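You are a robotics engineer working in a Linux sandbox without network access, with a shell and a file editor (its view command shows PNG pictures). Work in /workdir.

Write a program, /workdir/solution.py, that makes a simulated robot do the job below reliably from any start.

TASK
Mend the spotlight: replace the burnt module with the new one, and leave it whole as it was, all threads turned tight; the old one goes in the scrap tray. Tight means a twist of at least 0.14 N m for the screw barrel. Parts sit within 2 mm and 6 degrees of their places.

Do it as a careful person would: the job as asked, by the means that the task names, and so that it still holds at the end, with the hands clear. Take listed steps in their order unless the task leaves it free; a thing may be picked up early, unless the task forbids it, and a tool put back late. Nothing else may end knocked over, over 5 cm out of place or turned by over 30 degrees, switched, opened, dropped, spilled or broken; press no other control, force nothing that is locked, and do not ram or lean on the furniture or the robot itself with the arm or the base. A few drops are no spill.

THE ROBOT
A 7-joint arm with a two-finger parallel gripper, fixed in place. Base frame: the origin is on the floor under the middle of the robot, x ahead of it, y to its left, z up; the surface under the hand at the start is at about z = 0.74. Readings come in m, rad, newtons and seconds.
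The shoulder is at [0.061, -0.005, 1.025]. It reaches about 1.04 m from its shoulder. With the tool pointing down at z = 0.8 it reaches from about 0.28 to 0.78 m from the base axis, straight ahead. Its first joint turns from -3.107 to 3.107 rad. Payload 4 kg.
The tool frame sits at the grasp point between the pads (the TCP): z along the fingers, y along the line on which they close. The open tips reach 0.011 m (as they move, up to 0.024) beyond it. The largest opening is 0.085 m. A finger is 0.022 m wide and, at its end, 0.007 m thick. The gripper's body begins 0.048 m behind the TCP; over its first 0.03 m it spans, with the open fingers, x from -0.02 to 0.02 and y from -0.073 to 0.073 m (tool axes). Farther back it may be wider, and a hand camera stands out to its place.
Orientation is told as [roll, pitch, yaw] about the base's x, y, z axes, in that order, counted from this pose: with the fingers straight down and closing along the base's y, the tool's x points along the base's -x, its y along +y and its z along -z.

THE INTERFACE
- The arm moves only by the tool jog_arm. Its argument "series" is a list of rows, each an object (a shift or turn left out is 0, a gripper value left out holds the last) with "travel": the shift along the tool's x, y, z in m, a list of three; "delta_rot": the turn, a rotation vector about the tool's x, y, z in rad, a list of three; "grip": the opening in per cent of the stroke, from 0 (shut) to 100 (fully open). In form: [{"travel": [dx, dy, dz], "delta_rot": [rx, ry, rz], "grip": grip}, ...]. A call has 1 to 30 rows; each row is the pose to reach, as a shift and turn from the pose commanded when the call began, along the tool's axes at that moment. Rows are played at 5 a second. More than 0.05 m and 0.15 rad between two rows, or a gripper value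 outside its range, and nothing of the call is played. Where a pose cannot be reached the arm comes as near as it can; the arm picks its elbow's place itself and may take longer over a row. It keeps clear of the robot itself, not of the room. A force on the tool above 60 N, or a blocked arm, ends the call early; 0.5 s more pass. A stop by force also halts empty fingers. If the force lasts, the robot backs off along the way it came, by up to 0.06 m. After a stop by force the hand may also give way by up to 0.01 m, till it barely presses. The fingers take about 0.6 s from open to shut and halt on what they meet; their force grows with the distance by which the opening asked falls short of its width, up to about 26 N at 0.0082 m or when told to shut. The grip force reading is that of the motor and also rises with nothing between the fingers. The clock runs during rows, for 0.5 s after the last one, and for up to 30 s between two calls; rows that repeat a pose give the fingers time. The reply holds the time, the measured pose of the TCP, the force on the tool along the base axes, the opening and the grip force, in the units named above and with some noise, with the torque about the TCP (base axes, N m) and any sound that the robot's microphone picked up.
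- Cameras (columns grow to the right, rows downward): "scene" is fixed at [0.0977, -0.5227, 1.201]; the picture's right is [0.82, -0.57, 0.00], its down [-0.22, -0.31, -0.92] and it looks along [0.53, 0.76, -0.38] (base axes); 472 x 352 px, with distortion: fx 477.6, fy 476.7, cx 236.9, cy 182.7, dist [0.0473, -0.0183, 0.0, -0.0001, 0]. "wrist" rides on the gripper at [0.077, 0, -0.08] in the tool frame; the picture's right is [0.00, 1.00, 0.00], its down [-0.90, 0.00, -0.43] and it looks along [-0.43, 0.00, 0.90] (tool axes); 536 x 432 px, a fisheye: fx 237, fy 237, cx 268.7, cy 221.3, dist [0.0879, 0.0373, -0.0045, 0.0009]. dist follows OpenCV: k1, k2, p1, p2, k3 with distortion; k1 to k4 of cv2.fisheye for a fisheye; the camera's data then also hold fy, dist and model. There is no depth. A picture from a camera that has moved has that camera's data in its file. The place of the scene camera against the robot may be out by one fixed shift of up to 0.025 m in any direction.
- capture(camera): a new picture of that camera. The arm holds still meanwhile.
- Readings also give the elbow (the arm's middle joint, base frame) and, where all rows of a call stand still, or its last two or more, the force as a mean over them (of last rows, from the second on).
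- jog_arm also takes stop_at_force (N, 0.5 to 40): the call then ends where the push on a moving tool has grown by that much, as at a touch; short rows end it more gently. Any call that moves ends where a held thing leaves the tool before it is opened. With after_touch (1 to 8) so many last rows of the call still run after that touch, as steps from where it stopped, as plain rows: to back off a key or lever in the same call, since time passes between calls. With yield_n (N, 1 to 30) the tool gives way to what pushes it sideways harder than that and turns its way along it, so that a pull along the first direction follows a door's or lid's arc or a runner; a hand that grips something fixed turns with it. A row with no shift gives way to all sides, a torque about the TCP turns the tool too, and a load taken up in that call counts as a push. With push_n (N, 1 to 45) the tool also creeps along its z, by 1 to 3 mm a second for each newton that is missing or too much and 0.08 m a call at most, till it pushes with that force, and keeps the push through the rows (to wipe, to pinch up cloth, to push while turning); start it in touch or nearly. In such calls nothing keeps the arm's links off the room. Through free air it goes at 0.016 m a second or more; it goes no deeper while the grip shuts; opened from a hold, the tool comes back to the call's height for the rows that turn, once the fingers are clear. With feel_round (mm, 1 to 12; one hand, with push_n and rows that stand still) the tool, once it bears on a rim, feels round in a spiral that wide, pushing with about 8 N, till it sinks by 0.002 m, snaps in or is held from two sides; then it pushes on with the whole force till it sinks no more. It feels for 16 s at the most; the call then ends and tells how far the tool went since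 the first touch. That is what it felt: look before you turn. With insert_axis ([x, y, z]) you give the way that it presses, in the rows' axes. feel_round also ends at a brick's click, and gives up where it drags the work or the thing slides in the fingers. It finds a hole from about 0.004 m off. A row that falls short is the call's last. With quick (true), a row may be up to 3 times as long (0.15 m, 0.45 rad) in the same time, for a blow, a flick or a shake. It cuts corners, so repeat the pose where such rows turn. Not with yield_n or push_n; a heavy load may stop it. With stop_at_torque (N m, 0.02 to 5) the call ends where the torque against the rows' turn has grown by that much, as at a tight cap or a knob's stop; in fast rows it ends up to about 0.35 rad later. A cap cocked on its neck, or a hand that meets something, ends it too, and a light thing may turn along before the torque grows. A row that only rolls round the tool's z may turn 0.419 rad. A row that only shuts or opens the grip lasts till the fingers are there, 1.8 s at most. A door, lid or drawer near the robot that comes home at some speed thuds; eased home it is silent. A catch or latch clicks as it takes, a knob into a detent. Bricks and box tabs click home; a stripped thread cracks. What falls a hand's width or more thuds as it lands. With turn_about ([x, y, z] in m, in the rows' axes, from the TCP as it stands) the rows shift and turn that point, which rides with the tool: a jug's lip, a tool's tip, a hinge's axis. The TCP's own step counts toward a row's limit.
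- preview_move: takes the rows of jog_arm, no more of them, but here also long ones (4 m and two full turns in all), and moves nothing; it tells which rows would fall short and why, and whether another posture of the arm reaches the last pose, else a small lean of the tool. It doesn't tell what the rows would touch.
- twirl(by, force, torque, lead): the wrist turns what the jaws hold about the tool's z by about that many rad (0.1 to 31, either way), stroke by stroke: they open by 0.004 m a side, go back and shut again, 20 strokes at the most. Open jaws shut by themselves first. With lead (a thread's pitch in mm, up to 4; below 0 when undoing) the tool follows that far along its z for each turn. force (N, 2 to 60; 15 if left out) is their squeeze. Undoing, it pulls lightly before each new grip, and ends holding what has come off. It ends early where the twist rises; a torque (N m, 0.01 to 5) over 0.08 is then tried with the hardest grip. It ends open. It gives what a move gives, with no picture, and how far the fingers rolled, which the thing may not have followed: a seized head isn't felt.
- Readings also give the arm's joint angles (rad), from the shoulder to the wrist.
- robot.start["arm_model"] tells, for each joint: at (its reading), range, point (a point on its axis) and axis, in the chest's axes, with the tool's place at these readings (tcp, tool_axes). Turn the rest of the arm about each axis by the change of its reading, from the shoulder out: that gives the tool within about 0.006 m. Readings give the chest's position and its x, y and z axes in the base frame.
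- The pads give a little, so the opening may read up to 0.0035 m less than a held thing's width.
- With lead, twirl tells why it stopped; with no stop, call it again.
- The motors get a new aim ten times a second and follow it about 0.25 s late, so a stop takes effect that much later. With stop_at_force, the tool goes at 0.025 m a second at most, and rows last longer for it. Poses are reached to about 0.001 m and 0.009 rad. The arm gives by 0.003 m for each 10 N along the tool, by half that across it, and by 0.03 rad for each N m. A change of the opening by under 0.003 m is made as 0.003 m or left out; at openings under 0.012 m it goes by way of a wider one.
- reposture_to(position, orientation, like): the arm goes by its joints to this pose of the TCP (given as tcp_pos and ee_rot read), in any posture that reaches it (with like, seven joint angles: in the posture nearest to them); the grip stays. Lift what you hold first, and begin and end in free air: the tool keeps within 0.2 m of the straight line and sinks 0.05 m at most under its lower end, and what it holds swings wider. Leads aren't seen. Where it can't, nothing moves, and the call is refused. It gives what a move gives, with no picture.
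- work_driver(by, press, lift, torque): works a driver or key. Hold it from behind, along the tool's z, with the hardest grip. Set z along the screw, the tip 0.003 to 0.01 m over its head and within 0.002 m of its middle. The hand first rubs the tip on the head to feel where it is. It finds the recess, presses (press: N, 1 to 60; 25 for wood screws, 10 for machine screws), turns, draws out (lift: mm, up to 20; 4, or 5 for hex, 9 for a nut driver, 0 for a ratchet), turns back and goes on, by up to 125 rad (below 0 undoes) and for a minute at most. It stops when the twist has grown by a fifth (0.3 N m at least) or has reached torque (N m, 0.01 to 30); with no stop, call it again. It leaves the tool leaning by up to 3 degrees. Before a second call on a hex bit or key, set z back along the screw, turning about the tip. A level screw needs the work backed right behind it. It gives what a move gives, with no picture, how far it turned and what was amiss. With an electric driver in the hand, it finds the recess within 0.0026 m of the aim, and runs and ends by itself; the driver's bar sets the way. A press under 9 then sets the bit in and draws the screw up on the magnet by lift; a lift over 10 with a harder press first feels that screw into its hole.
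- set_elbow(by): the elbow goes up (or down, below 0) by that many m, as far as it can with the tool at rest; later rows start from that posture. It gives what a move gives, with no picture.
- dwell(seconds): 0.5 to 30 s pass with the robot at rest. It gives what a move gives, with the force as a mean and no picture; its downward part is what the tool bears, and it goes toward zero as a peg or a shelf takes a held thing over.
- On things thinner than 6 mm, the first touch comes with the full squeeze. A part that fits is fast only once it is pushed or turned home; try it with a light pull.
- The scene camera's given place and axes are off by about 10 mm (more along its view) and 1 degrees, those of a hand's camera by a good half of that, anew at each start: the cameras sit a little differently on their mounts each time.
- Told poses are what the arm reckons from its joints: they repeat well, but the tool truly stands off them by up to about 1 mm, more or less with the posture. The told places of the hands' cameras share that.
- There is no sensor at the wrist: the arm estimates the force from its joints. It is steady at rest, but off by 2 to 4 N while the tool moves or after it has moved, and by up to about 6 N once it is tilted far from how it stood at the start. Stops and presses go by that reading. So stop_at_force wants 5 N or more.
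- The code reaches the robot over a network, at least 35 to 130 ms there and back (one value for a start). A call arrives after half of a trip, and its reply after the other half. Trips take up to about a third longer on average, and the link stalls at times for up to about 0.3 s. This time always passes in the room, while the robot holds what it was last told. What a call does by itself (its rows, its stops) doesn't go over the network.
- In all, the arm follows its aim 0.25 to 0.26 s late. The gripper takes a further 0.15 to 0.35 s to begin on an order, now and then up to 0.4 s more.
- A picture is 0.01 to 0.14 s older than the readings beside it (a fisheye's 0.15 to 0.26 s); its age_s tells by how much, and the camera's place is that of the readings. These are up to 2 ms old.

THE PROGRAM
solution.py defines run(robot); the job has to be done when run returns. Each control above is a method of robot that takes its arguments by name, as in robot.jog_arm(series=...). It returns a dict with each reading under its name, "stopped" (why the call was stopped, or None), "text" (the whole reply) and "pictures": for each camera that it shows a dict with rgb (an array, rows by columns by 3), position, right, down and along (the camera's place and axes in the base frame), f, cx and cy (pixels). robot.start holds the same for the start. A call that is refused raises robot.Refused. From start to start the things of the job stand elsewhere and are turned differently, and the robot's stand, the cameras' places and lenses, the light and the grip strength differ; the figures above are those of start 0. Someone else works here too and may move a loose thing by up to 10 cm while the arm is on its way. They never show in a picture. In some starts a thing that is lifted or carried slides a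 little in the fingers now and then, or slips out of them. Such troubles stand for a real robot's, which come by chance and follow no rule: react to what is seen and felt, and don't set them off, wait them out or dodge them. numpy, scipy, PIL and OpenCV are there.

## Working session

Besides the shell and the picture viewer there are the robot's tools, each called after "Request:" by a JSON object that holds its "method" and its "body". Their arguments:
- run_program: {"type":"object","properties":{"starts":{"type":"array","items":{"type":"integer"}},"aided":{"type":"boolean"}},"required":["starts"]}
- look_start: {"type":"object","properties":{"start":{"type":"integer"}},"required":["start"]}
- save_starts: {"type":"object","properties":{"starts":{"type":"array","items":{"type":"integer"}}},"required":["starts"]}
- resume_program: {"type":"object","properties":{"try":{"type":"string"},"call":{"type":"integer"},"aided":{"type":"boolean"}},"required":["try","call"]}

Start 0 reads:
time: 0.0
tcp_pos: [0.4012, 0.2255, 1.1003]
ee_rot: [0.0, -0.001, 0.0]
force: [0.0, 0.0, 0.0]
torque: [0.0, 0.0, 0.0]
gripper_width: 0.0853
finger_force: 0.1
joint angles: [0.243, 0.26, -0.456, 1.408, 0.115, 1.497, 2.447]
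elbow: [0.164, 0.0199, 1.4319]
chest position: [0.0002, -0.0001, 1.0248]
chest axes: [[1.0, 0.0004, 0.0], [-0.0004, 1.0, 0.0], [0.0, 0.0, 1.0]]
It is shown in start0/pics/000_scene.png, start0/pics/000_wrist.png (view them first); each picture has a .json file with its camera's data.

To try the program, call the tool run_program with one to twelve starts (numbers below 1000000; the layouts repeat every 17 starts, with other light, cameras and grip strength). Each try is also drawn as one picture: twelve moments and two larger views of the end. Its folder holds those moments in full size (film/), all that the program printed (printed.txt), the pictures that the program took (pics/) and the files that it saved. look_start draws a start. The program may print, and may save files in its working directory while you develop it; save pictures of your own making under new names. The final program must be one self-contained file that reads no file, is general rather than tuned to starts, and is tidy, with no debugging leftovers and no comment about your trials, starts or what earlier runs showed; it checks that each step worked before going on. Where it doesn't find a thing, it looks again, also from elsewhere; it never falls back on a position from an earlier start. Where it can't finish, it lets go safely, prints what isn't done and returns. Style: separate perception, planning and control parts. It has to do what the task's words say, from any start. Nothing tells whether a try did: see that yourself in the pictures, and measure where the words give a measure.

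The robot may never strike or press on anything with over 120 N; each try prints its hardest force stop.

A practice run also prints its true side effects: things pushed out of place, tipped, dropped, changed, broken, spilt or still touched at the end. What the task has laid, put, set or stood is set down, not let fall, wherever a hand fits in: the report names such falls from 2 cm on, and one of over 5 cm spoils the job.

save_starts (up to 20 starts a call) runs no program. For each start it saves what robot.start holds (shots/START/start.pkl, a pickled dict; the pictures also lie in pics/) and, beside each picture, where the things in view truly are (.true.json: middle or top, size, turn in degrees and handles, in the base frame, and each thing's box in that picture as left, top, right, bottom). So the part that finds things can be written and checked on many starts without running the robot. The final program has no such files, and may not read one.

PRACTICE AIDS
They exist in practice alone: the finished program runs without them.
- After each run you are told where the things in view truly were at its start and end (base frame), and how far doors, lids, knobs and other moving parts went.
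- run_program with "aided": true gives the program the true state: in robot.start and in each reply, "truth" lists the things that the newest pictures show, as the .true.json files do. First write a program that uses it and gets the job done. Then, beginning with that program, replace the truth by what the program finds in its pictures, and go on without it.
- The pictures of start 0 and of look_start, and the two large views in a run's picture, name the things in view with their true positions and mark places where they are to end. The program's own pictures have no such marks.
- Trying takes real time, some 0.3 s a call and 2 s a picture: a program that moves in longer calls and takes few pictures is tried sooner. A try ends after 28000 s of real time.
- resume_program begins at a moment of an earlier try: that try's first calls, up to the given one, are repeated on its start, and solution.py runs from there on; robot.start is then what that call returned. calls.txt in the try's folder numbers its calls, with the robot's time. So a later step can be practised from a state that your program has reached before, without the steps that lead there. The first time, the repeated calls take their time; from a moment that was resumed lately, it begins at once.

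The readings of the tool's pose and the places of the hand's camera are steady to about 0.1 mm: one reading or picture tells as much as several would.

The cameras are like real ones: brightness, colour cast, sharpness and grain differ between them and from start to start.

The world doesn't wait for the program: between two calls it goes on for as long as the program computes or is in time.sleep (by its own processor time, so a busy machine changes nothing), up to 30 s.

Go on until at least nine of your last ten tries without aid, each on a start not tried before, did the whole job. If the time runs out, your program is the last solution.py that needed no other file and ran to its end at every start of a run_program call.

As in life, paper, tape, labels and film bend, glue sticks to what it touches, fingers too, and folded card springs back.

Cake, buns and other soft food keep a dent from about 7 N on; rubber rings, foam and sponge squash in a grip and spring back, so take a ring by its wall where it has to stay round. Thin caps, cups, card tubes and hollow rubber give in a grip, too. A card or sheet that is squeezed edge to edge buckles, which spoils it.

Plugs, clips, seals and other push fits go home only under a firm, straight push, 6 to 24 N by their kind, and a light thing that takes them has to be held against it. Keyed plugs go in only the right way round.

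```bash
cd /workdir; ls -laR . | head -50; cat start0/pics/*.json
```

```text
.:
total 16
drwxr-xr-x  4 agent agent 4096 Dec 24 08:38 .
drwxr-xr-x 22 root  root  4096 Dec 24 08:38 ..
drwxr-xr-x  2 agent agent 4096 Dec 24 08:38 pics
drwxr-xr-x  3 agent agent 4096 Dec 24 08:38 start0

./pics:
total 8
drwxr-xr-x 2 agent agent 4096 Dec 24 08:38 .
drwxr-xr-x 4 agent agent 4096 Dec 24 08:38 ..

./start0:
total 12
drwxr-xr-x 3 agent agent 4096 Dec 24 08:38 .
drwxr-xr-x 4 agent agent 4096 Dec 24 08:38 ..
drwxr-xr-x 2 agent agent 4096 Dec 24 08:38 pics

./start0/pics:
total 576
drwxr-xr-x 2 agent agent   4096 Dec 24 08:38 .
drwxr-xr-x 3 agent agent   4096 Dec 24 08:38 ..
-rw-r--r-- 1 agent agent    274 Jan  1  1970 000_scene.json
-rw-r--r-- 1 agent agent 215749 Jan  1  1970 000_scene.png
-rw-r--r-- 1 agent agent    273 Jan  1  1970 000_wrist.json
-rw-r--r-- 1 agent agent 354837 Jan  1  1970 000_wrist.png
{"position": [0.0977, -0.5227, 1.201], "right": [0.8198, -0.5727, 0.0], "down": [-0.2178, -0.3117, -0.9249], "along": [0.5297, 0.7582, -0.3803], "f": 477.6, "cx": 236.9, "cy": 182.7, "fy": 476.7, "dist": [0.0473, -0.0183, 0.0, -0.0001, 0], "model": "radial", "age_s": 0.099}{"position": [0.3243, 0.2253, 1.1801], "right": [0.0008, 1.0, -0.0002], "down": [0.9024, -0.0007, 0.4309], "along": [0.4309, -0.0005, -0.9024], "f": 237.0, "cx": 268.7, "cy": 221.3, "fy": 237.0, "dist": [0.0879, 0.0373, -0.0045, 0.0009], "model": "fisheye", "age_s": 0.195}
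```

View /workdir/start0/pics/000_scene.png

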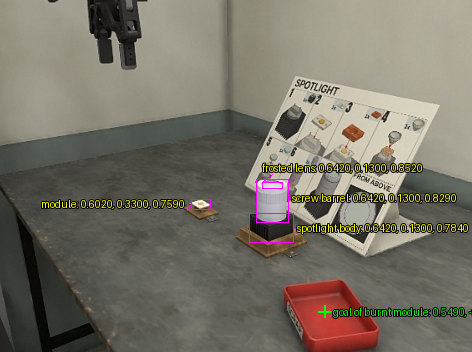

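View /workdir/start0/pics/000_wrist.png

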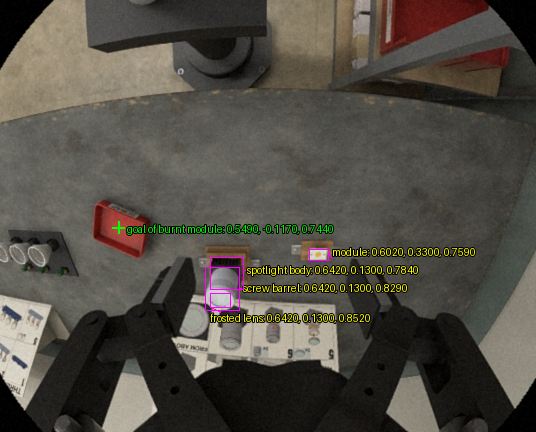

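Request:
{"method": "save_starts", "body": {"starts": [0,1,2,3,4,5,6,7,8,9,10,11,12,13,14,15,16]}}

```text
shots/0: start.pkl, pics/000_scene.true.json, pics/000_wrist.true.json
shots/1: start.pkl, pics/000_scene.true.json, pics/000_wrist.true.json
shots/2: start.pkl, pics/000_scene.true.json, pics/000_wrist.true.json
shots/3: start.pkl, pics/000_scene.true.json, pics/000_wrist.true.json
shots/4: start.pkl, pics/000_scene.true.json, pics/000_wrist.true.json
shots/5: start.pkl, pics/000_scene.true.json, pics/000_wrist.true.json
shots/6: start.pkl, pics/000_scene.true.json, pics/000_wrist.true.json
shots/7: start.pkl, pics/000_scene.true.json, pics/000_wrist.true.json
shots/8: start.pkl, pics/000_scene.true.json, pics/000_wrist.true.json
shots/9: start.pkl, pics/000_scene.true.json, pics/000_wrist.true.json
shots/10: start.pkl, pics/000_scene.true.json, pics/000_wrist.true.json
shots/11: start.pkl, pics/000_scene.true.json, pics/000_wrist.true.json
shots/12: start.pkl, pics/000_scene.true.json, pics/000_wrist.true.json
shots/13: start.pkl, pics/000_scene.true.json, pics/000_wrist.true.json
shots/14: start.pkl, pics/000_scene.true.json, pics/000_wrist.true.json
shots/15: start.pkl, pics/000_scene.true.json, pics/000_wrist.true.json
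shots/16: start.pkl, pics/000_scene.true.json, pics/000_wrist.true.json
```

```bash
cd /workdir; ls -R shots | head -30; ls pics | head; cat shots/0/pics/*.true.json; nproc; free -g; python3 -c "import cv2, scipy, numpy, sys; print(cv2.__version__, scipy.__version__, numpy.__version__, sys.version)"; pip list 2>/dev/null
```

```text
shots:
0
1
10
11
12
13
14
15
16
2
3
4
5
6
7
8
9

shots/0:
pics
start.pkl

shots/0/pics:
000_scene.json
000_scene.png
000_scene.true.json
000_wrist.json
000_wrist.png
000_wrist.true.json
{"time_s": 0.0, "things": [{"name": "module", "centre": [0.602, 0.33, 0.759], "size": [0.038, 0.028, 0.003], "yaw": -90.0, "tilt": 0, "foot_top_z": [0.758, 0.761], "box": [191, 199, 210, 209]}, {"name": "frosted lens", "centre": [0.642, 0.13, 0.852], "size": [0.047, 0.047, 0.013], "yaw": -90.0, "tilt": 0, "foot_top_z": [0.845, 0.858], "box": [262, 182, 282, 188]}, {"name": "screw barrel", "centre": [0.642, 0.13, 0.829], "size": [0.058, 0.058, 0.066], "yaw": -90.0, "tilt": 0, "foot_top_z": [0.796, 0.862], "box": [256, 179, 288, 222]}, {"name": "scrap tray", "top": [0.549, -0.117, 0.744], "size": [0.124, 0.094], "yaw": -114.0}, {"name": "spotlight body", "centre": [0.642, 0.13, 0.784], "size": [0.062, 0.062, 0.076], "yaw": -90.0, "tilt": 0, "foot_top_z": [0.746, 0.822], "box": [249, 213, 293, 242]}]}{"time_s": 0.0, "things": [{"name": "module", "centre": [0.602, 0.33, 0.759], "size": [0.038, 0.028, 0.003], "yaw": -90.0, "tilt": 0, "foot_top_z": [0.758, 0.761], "box": [309, 249, 328, 260]}, {"name": "frosted lens", "centre": [0.642, 0.13, 0.852], "size": [0.047, 0.047, 0.013], "yaw": -90.0, "tilt": 0, "foot_top_z": [0.845, 0.858], "box": [210, 293, 230, 307]}, {"name": "screw barrel", "centre": [0.642, 0.13, 0.829], "size": [0.058, 0.058, 0.066], "yaw": -90.0,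 "tilt": 0, "foot_top_z": [0.796, 0.862], "box": [205, 267, 239, 310]}, {"name": "scrap tray", "top": [0.549, -0.117, 0.744], "size": [0.124, 0.094], "yaw": -114.0}, {"name": "spotlight body", "centre": [0.642, 0.13, 0.784], "size": [0.062, 0.062, 0.076], "yaw": -90.0, "tilt": 0, "foot_top_z": [0.746, 0.822], "box": [210, 257, 243, 289]}]}2
               total        used        free      shared  buff/cache   available
Mem:               3           0           3           0           0           3
Swap:              0           0           0
4.12.0 1.16.1 2.3.5 3.13.15 (main, Aug  5 2026, 12:25:43) [GCC 15.3.0]
```

```bash
cd /workdir; cat > /tmp/a.py <<'E'
import pickle, json, numpy as np, cv2
for s in range(17):
    d=pickle.load(open(f'shots/{s}/start.pkl','rb'))
    if s==0:
        for k,v in d.items():
            if k!='pictures': print(k, v)
        for c,p in d['pictures'].items(): print(c,{k:v for k,v in p.items() if k!='rgb'})
    print('---',s,d['tcp_pos'],d['ee_rot'],d['pictures']['scene']['position'],d['pictures']['scene']['rgb'].shape,d['pictures']['wrist']['rgb'].shape,d['pictures']['wrist']['f'], d['pictures']['wrist']['position'])
    seen={}
    for c in ('scene','wrist'):
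        for t in json.load(open(f'shots/{s}/pics/000_{c}.true.json'))['things']:
            seen.setdefault(t['name'],[t,[]])[1].append(c)
    for n,(t,c) in seen.items(): print('   ',n,t.get('centre',t.get('top')),t['size'],t['yaw'],t.get('foot_top_z'),c)
E
python3 /tmp/a.py
```

```text
stopped None
text time: 0.0
tcp_pos: [0.4012, 0.2255, 1.1003]
ee_rot: [0.0, -0.001, 0.0]
force: [0.0, 0.0, 0.0]
torque: [0.0, 0.0, 0.0]
gripper_width: 0.0853
finger_force: 0.1
joint angles: [0.243, 0.26, -0.456, 1.408, 0.115, 1.497, 2.447]
elbow: [0.164, 0.0199, 1.4319]
chest position: [0.0002, -0.0001, 1.0248]
chest axes: [[1.0, 0.0004, 0.0], [-0.0004, 1.0, 0.0], [0.0, 0.0, 1.0]]
time 0.0
tcp_pos [0.4012, 0.2255, 1.1003]
ee_rot [0.0, -0.001, 0.0]
force [0.0, 0.0, 0.0]
torque [0.0, 0.0, 0.0]
gripper_width 0.0853
finger_force 0.1
joint angles [0.243, 0.26, -0.456, 1.408, 0.115, 1.497, 2.447]
elbow [0.164, 0.0199, 1.4319]
chest position [0.0002, -0.0001, 1.0248]
chest axes [[1.0, 0.0004, 0.0], [-0.0004, 1.0, 0.0], [0.0, 0.0, 1.0]]
arm_model {'at': [0.2426, 0.26075, -0.4564, 1.40918, 0.11484, 1.49714, 2.44713], 'range': [[-3.05433, 3.05433], [-2.19911, 2.19911], [-3.05433, 3.05433], [0.03491, 2.53073], [-3.05433, 3.05433], [-2.04204, 2.04204], [-3.05433, 3.05433]], 'point': [[0.06, 0.0, -0.1284], [0.0613, -0.0052, 0.0], [0.1155, 0.0016, 0.2033], [0.1641, 0.0195, 0.4073], [0.3199, 0.1574, 0.3928], [0.401, 0.2251, 0.3851], [0.4011, 0.2252, 0.2176]], 'axis': [[0.0, 0.0, 1.0], [-0.2402, 0.9707, 0.0], [-0.2502, -0.0619, -0.9662], [-0.629, 0.7691, 0.1136], [-0.7667, -0.6378, 0.0729], [-0.6396, 0.7687, -0.0007], [-0.0011, 0.0001, 1.0]], 'slides': [False, False, False, False, False, False, False], 'tcp': [0.4012, 0.2252, 0.0756], 'tool_axes': [[-1.0, 0.0005, -0.0011], [0.0005, 1.0, -0.0001], [0.0011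, -0.0001, -1.0]]}
scene {'position': array([ 0.0977, -0.5227,  1.201 ]), 'right': array([ 0.8198, -0.5727,  0.    ]), 'down': array([-0.2178, -0.3117, -0.9249]), 'along': array([ 0.5297,  0.7582, -0.3803]), 'f': 477.6, 'cx': 236.9, 'cy': 182.7, 'fy': 476.7, 'dist': array([ 0.0473, -0.0183,  0.    , -0.0001,  0.    ]), 'model': 'radial', 'age_s': 0.099}
wrist {'position': array([0.3243, 0.2253, 1.1801]), 'right': array([ 8.e-04,  1.e+00, -2.e-04]), 'down': array([ 9.024e-01, -7.000e-04,  4.309e-01]), 'along': array([ 4.309e-01, -5.000e-04, -9.024e-01]), 'f': 237.0, 'cx': 268.7, 'cy': 221.3, 'fy': 237.0, 'dist': array([ 0.0879,  0.0373, -0.0045,  0.0009]), 'model': 'fisheye', 'age_s': 0.195}
--- 0 [0.4012, 0.2255, 1.1003] [0.0, -0.001, 0.0] [ 0.0977 -0.5227  1.201 ] (352, 472, 3) (432, 536, 3) 237.0 [0.3243 0.2253 1.1801]
    module [0.602, 0.33, 0.759] [0.038, 0.028, 0.003] -90.0 [0.758, 0.761] ['scene', 'wrist']
    frosted lens [0.642, 0.13, 0.852] [0.047, 0.047, 0.013] -90.0 [0.845, 0.858] ['scene', 'wrist']
    screw barrel [0.642, 0.13, 0.829] [0.058, 0.058, 0.066] -90.0 [0.796, 0.862] ['scene', 'wrist']
    scrap tray [0.549, -0.117, 0.744] [0.124, 0.094] -114.0 None ['scene', 'wrist']
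    spotlight body [0.642, 0.13, 0.784] [0.062, 0.062, 0.076] -90.0 [0.746, 0.822] ['scene', 'wrist']
--- 1 [0.4264, 0.2862, 1.0716] [-0.002, 0.002, 0.0] [0.504  0.0487 1.7298] (352, 472, 3) (432, 536, 3) 237.0 [0.3497 0.2863 1.1514]
    module [0.702, 0.23, 0.759] [0.038, 0.028, 0.003] -90.0 [0.758, 0.761] ['scene', 'wrist']
    frosted lens [0.742, 0.03, 0.852] [0.047, 0.047, 0.013] -90.0 [0.845, 0.858] ['scene', 'wrist']
    screw barrel [0.742, 0.03, 0.829] [0.058, 0.058, 0.066] -90.0 [0.796, 0.862] ['scene', 'wrist']
    scrap tray [0.641, -0.239, 0.744] [0.124, 0.094] -128.0 None ['scene', 'wrist']
--- 2 [0.4492, 0.0996, 1.087] [0.002, 0.0, 0.0] [ 0.4084 -0.6776  1.2017] (352, 472, 3) (432, 536, 3) 237.0 [0.372  0.0994 1.1668]
    module [0.552, 0.28, 0.759] [0.038, 0.028, 0.003] -90.0 [0.758, 0.761] ['scene', 'wrist']
    frosted lens [0.592, 0.08, 0.852] [0.047, 0.047, 0.013] -90.0 [0.845, 0.858] ['scene', 'wrist']
    screw barrel [0.592, 0.08, 0.829] [0.058, 0.058, 0.066] -90.0 [0.796, 0.862] ['scene', 'wrist']
    scrap tray [0.573, -0.159, 0.744] [0.124, 0.094] -129.0 None ['scene', 'scene', 'wrist', 'wrist']
    spotlight body [0.592, 0.08, 0.784] [0.062, 0.062, 0.076] -90.0 [0.746, 0.822] ['scene', 'wrist']
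    leaflet [0.785, 0.174, 0.873] [0.42, 0.193, 0.265] -77.0 [0.74, 1.005] ['scene', 'wrist']
--- 3 [0.3677, 0.2969, 1.025] [0.0, 0.0, 0.0] [ 0.4012 -0.6826  1.2041] (352, 472, 3) (432, 536, 3) 237.0 [0.2905 0.2969 1.1047]
    module [0.652, 0.28, 0.759] [0.038, 0.028, 0.003] -90.0 [0.758, 0.761] ['scene', 'wrist']
    frosted lens [0.692, 0.08, 0.852] [0.047, 0.047, 0.013] -90.0 [0.845, 0.858] ['scene', 'wrist']
    screw barrel [0.692, 0.08, 0.829] [0.058, 0.058, 0.066] -90.0 [0.796, 0.862] ['scene', 'wrist']
    scrap tray [0.63, -0.175, 0.744] [0.124, 0.094] -61.0 None ['scene', 'wrist']
--- 4 [0.519, 0.02, 1.0466] [-0.002, -0.003, 0.0] [ 0.5002 -0.8856  1.3515] (352, 472, 3) (432, 536, 3) 237.0 [0.4417 0.0202 1.1262]
    module [0.602, 0.33, 0.759] [0.038, 0.028, 0.003] -90.0 [0.758, 0.761] ['scene', 'wrist']
    frosted lens [0.642, 0.13, 0.852] [0.047, 0.047, 0.013] -90.0 [0.845, 0.858] ['scene', 'wrist']
    screw barrel [0.642, 0.13, 0.829] [0.058, 0.058, 0.066] -90.0 [0.796, 0.862] ['scene', 'wrist']
    scrap tray [0.612, -0.051, 0.744] [0.124, 0.094] -99.0 None ['scene', 'scene', 'wrist', 'wrist']
    spotlight body [0.642, 0.13, 0.784] [0.062, 0.062, 0.076] -90.0 [0.746, 0.822] ['scene', 'wrist']
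--- 5 [0.4481, 0.0865, 1.0464] [0.0, -0.002, -0.002] [0.2421 0.1399 1.9972] (352, 472, 3) (432, 536, 3) 237.0 [0.3709 0.0866 1.1264]
    module [0.602, 0.38, 0.759] [0.038, 0.028, 0.003] -90.0 [0.758, 0.761] ['scene', 'wrist']
    frosted lens [0.642, 0.18, 0.852] [0.047, 0.047, 0.013] -90.0 [0.845, 0.858] ['scene', 'wrist']
    screw barrel [0.642, 0.18, 0.829] [0.058, 0.058, 0.066] -90.0 [0.796, 0.862] ['scene', 'wrist']
    scrap tray [0.607, -0.08, 0.744] [0.124, 0.094] -124.0 None ['scene', 'scene', 'wrist', 'wrist']
    spotlight body [0.642, 0.18, 0.784] [0.062, 0.062, 0.076] -90.0 [0.746, 0.822] ['scene', 'wrist']
--- 6 [0.4059, 0.2357, 1.0961] [-0.002, 0.002, -0.002] [ 0.1636 -0.7577  1.3618] (352, 472, 3) (432, 536, 3) 237.0 [0.3289 0.2363 1.1758]
    module [0.602, 0.38, 0.759] [0.038, 0.028, 0.003] -90.0 [0.758, 0.761] ['scene', 'wrist']
    frosted lens [0.642, 0.18, 0.852] [0.047, 0.047, 0.013] -90.0 [0.845, 0.858] ['scene', 'wrist']
    screw barrel [0.642, 0.18, 0.829] [0.058, 0.058, 0.066] -90.0 [0.796, 0.862] ['scene', 'wrist']
    scrap tray [0.65, 0.024, 0.744] [0.124, 0.094] -91.0 None ['scene', 'wrist']
    spotlight body [0.642, 0.18, 0.784] [0.062, 0.062, 0.076] -90.0 [0.746, 0.822] ['scene', 'wrist']
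--- 7 [0.4593, -0.0056, 1.0257] [-0.002, 0.002, 0.0] [ 0.3436 -0.4377  1.2116] (352, 472, 3) (432, 536, 3) 237.0 [ 0.3825 -0.0057  1.1057]
    module [0.652, 0.43, 0.759] [0.038, 0.028, 0.003] -90.0 [0.758, 0.761] ['scene', 'wrist']
    frosted lens [0.692, 0.23, 0.852] [0.047, 0.047, 0.013] -90.0 [0.845, 0.858] ['scene', 'wrist']
    screw barrel [0.692, 0.23, 0.829] [0.058, 0.058, 0.066] -90.0 [0.796, 0.862] ['scene', 'wrist']
    scrap tray [0.66, 0.014, 0.744] [0.124, 0.094] -69.0 None ['scene', 'scene', 'wrist', 'wrist']
    bulb body [0.652, -0.262, 0.78] [0.057, 0.057, 0.068] 0.0 [0.746, 0.814] ['scene', 'wrist']
    spotlight body [0.692, 0.23, 0.784] [0.062, 0.062, 0.076] -90.0 [0.746, 0.822] ['scene', 'wrist']
--- 8 [0.4584, -0.0341, 1.0292] [-0.002, -0.002, -0.004] [-0.0271 -0.3938  1.1618] (352, 472, 3) (432, 536, 3) 237.0 [ 0.3815 -0.0336  1.1088]
    module [0.602, 0.331, 0.759] [0.038, 0.028, 0.003] -89.0 [0.758, 0.761] ['scene', 'wrist']
    frosted lens [0.642, 0.13, 0.852] [0.047, 0.047, 0.013] -90.0 [0.845, 0.858] ['scene', 'wrist']
    screw barrel [0.642, 0.13, 0.829] [0.058, 0.058, 0.066] -90.0 [0.796, 0.862] ['scene', 'wrist']
    scrap tray [0.753, -0.116, 0.744] [0.124, 0.094] -91.0 None ['scene', 'scene', 'wrist', 'wrist']
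    spotlight body [0.642, 0.13, 0.784] [0.062, 0.062, 0.076] -90.0 [0.746, 0.822] ['scene', 'wrist']
    bulb body [0.602, -0.362, 0.78] [0.057, 0.057, 0.068] 0.0 [0.746, 0.814] ['scene', 'wrist']
--- 9 [0.3513, 0.2974, 1.0738] [0.0, -0.001, 0.002] [-0.0064 -0.8289  1.3198] (352, 472, 3) (432, 536, 3) 237.0 [0.2741 0.2972 1.1534]
    module [0.652, 0.28, 0.759] [0.038, 0.028, 0.003] -90.0 [0.758, 0.761] ['scene', 'wrist']
    frosted lens [0.692, 0.08, 0.852] [0.047, 0.047, 0.013] -90.0 [0.845, 0.858] ['scene', 'wrist']
    screw barrel [0.692, 0.08, 0.829] [0.058, 0.058, 0.066] -90.0 [0.796, 0.862] ['scene', 'wrist']
    scrap tray [0.7, -0.128, 0.744] [0.124, 0.094] -128.0 None ['scene', 'wrist']
--- 10 [0.398, 0.2314, 1.1196] [0.002, 0.0, 0.0] [ 0.2879 -0.3481  1.4697] (352, 472, 3) (432, 536, 3) 237.0 [0.3212 0.2312 1.1995]
    module [0.552, 0.38, 0.759] [0.038, 0.028, 0.003] -90.0 [0.758, 0.761] ['scene', 'wrist']
    frosted lens [0.592, 0.18, 0.852] [0.047, 0.047, 0.013] -90.0 [0.845, 0.858] ['scene', 'wrist']
    screw barrel [0.592, 0.18, 0.829] [0.058, 0.058, 0.066] -90.0 [0.796, 0.862] ['scene', 'wrist']
    scrap tray [0.552, -0.05, 0.744] [0.124, 0.094] -63.0 None ['scene', 'wrist']
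    spotlight body [0.592, 0.18, 0.784] [0.062, 0.062, 0.076] -90.0 [0.746, 0.822] ['scene', 'wrist']
--- 11 [0.3728, 0.269, 1.0287] [0.0, 0.0, 0.0] [ 0.2064 -0.4743  1.2419] (352, 472, 3) (432, 536, 3) 237.0 [0.2961 0.269  1.1088]
    module [0.602, 0.38, 0.759] [0.038, 0.028, 0.003] -90.0 [0.758, 0.761] ['scene', 'wrist']
    frosted lens [0.642, 0.18, 0.852] [0.047, 0.047, 0.013] -90.0 [0.845, 0.858] ['scene', 'wrist']
    screw barrel [0.642, 0.18, 0.829] [0.058, 0.058, 0.066] -90.0 [0.796, 0.862] ['scene', 'wrist']
    scrap tray [0.654, -0.079, 0.744] [0.124, 0.094] -98.0 None ['scene', 'wrist']
    spotlight body [0.642, 0.18, 0.784] [0.062, 0.062, 0.076] -90.0 [0.746, 0.822] ['scene', 'wrist']
--- 12 [0.4227, 0.1812, 1.1194] [0.0, 0.0, 0.0] [ 0.4271 -0.5625  1.1657] (352, 472, 3) (432, 536, 3) 237.0 [0.3458 0.1811 1.199 ]
    module [0.602, 0.33, 0.759] [0.038, 0.028, 0.003] -90.0 [0.758, 0.761] ['scene', 'wrist']
    frosted lens [0.642, 0.13, 0.852] [0.047, 0.047, 0.013] -90.0 [0.845, 0.858] ['scene', 'wrist']
    screw barrel [0.642, 0.13, 0.829] [0.058, 0.058, 0.066] -90.0 [0.796, 0.862] ['scene', 'wrist']
    scrap tray [0.665, -0.04, 0.744] [0.124, 0.094] -100.0 None ['scene', 'wrist']
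    spotlight body [0.642, 0.13, 0.784] [0.062, 0.062, 0.076] -90.0 [0.746, 0.822] ['scene', 'wrist']
--- 13 [0.4802, 0.0241, 1.0417] [-0.001, 0.0, 0.0] [0.4544 0.4296 1.685 ] (352, 472, 3) (432, 536, 3) 237.0 [0.4036 0.0241 1.1215]
    module [0.652, 0.38, 0.759] [0.038, 0.028, 0.003] -90.0 [0.758, 0.761] ['scene', 'wrist']
    frosted lens [0.692, 0.18, 0.852] [0.047, 0.047, 0.013] -90.0 [0.845, 0.858] ['scene', 'wrist']
    screw barrel [0.692, 0.18, 0.829] [0.058, 0.058, 0.066] -90.0 [0.796, 0.862] ['scene', 'wrist']
    scrap tray [0.749, -0.014, 0.744] [0.124, 0.094] -85.0 None ['scene', 'scene', 'wrist', 'wrist']
    spotlight body [0.692, 0.18, 0.784] [0.062, 0.062, 0.076] -90.0 [0.746, 0.822] ['scene', 'wrist']
--- 14 [0.3546, -0.2928, 1.099] [0.0, -0.002, 0.003] [ 0.3487 -0.7511  1.2193] (352, 472, 3) (432, 536, 3) 237.0 [ 0.2775 -0.2933  1.1786]
    module [0.702, 0.28, 0.759] [0.038, 0.028, 0.003] -90.0 [0.758, 0.761] ['scene', 'wrist']
    frosted lens [0.742, 0.08, 0.852] [0.047, 0.047, 0.013] -90.0 [0.845, 0.858] ['scene', 'wrist']
    screw barrel [0.742, 0.08, 0.829] [0.058, 0.058, 0.066] -90.0 [0.796, 0.862] ['scene', 'wrist']
    scrap tray [0.734, -0.188, 0.744] [0.124, 0.094] -82.0 None ['scene', 'wrist']
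--- 15 [0.4482, 0.1016, 1.1175] [-0.002, 0.0, 0.002] [ 0.1331 -0.2792  1.197 ] (352, 472, 3) (432, 536, 3) 237.0 [0.3715 0.1012 1.1973]
    module [0.652, 0.43, 0.759] [0.038, 0.028, 0.003] -90.0 [0.758, 0.761] ['scene', 'wrist']
    frosted lens [0.692, 0.23, 0.852] [0.047, 0.047, 0.013] -90.0 [0.845, 0.858] ['scene', 'wrist']
    screw barrel [0.692, 0.23, 0.829] [0.058, 0.058, 0.066] -90.0 [0.796, 0.862] ['scene', 'wrist']
    scrap tray [0.603, 0.049, 0.744] [0.124, 0.094] -111.0 None ['scene', 'scene', 'wrist', 'wrist']
    spotlight body [0.692, 0.23, 0.784] [0.062, 0.062, 0.076] -90.0 [0.746, 0.822] ['scene', 'wrist']
--- 16 [0.443, 0.1236, 1.0449] [0.0, 0.0, 0.0] [ 0.13   -1.2305  1.5259] (352, 472, 3) (432, 536, 3) 237.0 [0.3661 0.1233 1.1246]
    module [0.652, 0.38, 0.759] [0.038, 0.028, 0.003] -90.0 [0.758, 0.761] ['scene', 'wrist']
    frosted lens [0.692, 0.18, 0.852] [0.047, 0.047, 0.013] -90.0 [0.845, 0.858] ['scene', 'wrist']
    screw barrel [0.692, 0.18, 0.829] [0.058, 0.058, 0.066] -90.0 [0.796, 0.862] ['scene', 'wrist']
    scrap tray [0.585, -0.062, 0.744] [0.124, 0.094] -123.0 None ['scene', 'scene', 'wrist', 'wrist']
    spotlight body [0.692, 0.18, 0.784] [0.062, 0.062, 0.076] -90.0 [0.746, 0.822] ['scene', 'wrist']
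```

```bash
cd /workdir; mkdir -p v; cat > /tmp/a.py <<'E'
import pickle, json, numpy as np, cv2
for cam in ('scene','wrist'):
    ims=[]
    for s in range(17):
        d=pickle.load(open(f'shots/{s}/start.pkl','rb'))
        im=d['pictures'][cam]['rgb'][:,:,::-1].copy()
        cv2.putText(im,str(s),(5,20),0,0.7,(0,255,255),2)
        ims.append(im)
    ims.append(ims[0]*0)
    for k in range(2):
        g=np.vstack([np.hstack(ims[k*9+r*3:k*9+r*3+3]) for r in range(3)])
        cv2.imwrite(f'v/{cam}{k}.png',g)
E
python3 /tmp/a.py; cat shots/2/pics/000_wrist.true.json
```

```text
{"time_s": 0.0, "things": [{"name": "module", "centre": [0.552, 0.28, 0.759], "size": [0.038, 0.028, 0.003], "yaw": -90.0, "tilt": 0, "foot_top_z": [0.758, 0.761], "box": [352, 202, 372, 217]}, {"name": "frosted lens", "centre": [0.592, 0.08, 0.852], "size": [0.047, 0.047, 0.013], "yaw": -90.0, "tilt": 0, "foot_top_z": [0.845, 0.858], "box": [243, 248, 268, 267]}, {"name": "screw barrel", "centre": [0.592, 0.08, 0.829], "size": [0.058, 0.058, 0.066], "yaw": -90.0, "tilt": 0, "foot_top_z": [0.796, 0.862], "box": [238, 222, 274, 272]}, {"name": "scrap tray", "top": [0.573, -0.159, 0.744], "size": [0.124, 0.094], "yaw": -129.0}, {"name": "spotlight body", "centre": [0.592, 0.08, 0.784], "size": [0.062, 0.062, 0.076], "yaw": -90.0, "tilt": 0, "foot_top_z": [0.746, 0.822], "box": [240, 213, 274, 245]}, {"name": "leaflet", "centre": [0.785, 0.174, 0.873], "size": [0.42, 0.193, 0.265], "yaw": -77.0, "tilt": 0, "foot_top_z": [0.74, 1.005], "box": [198, 243, 450, 407]}, {"name": "scrap tray", "centre": [0.573, -0.159, 0.755], "size": [0.13, 0.1, 0.03], "yaw": -129.0, "tilt": 0, "foot_top_z": [0.74, 0.77], "box": [108, 179, 181, 254]}]}
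```

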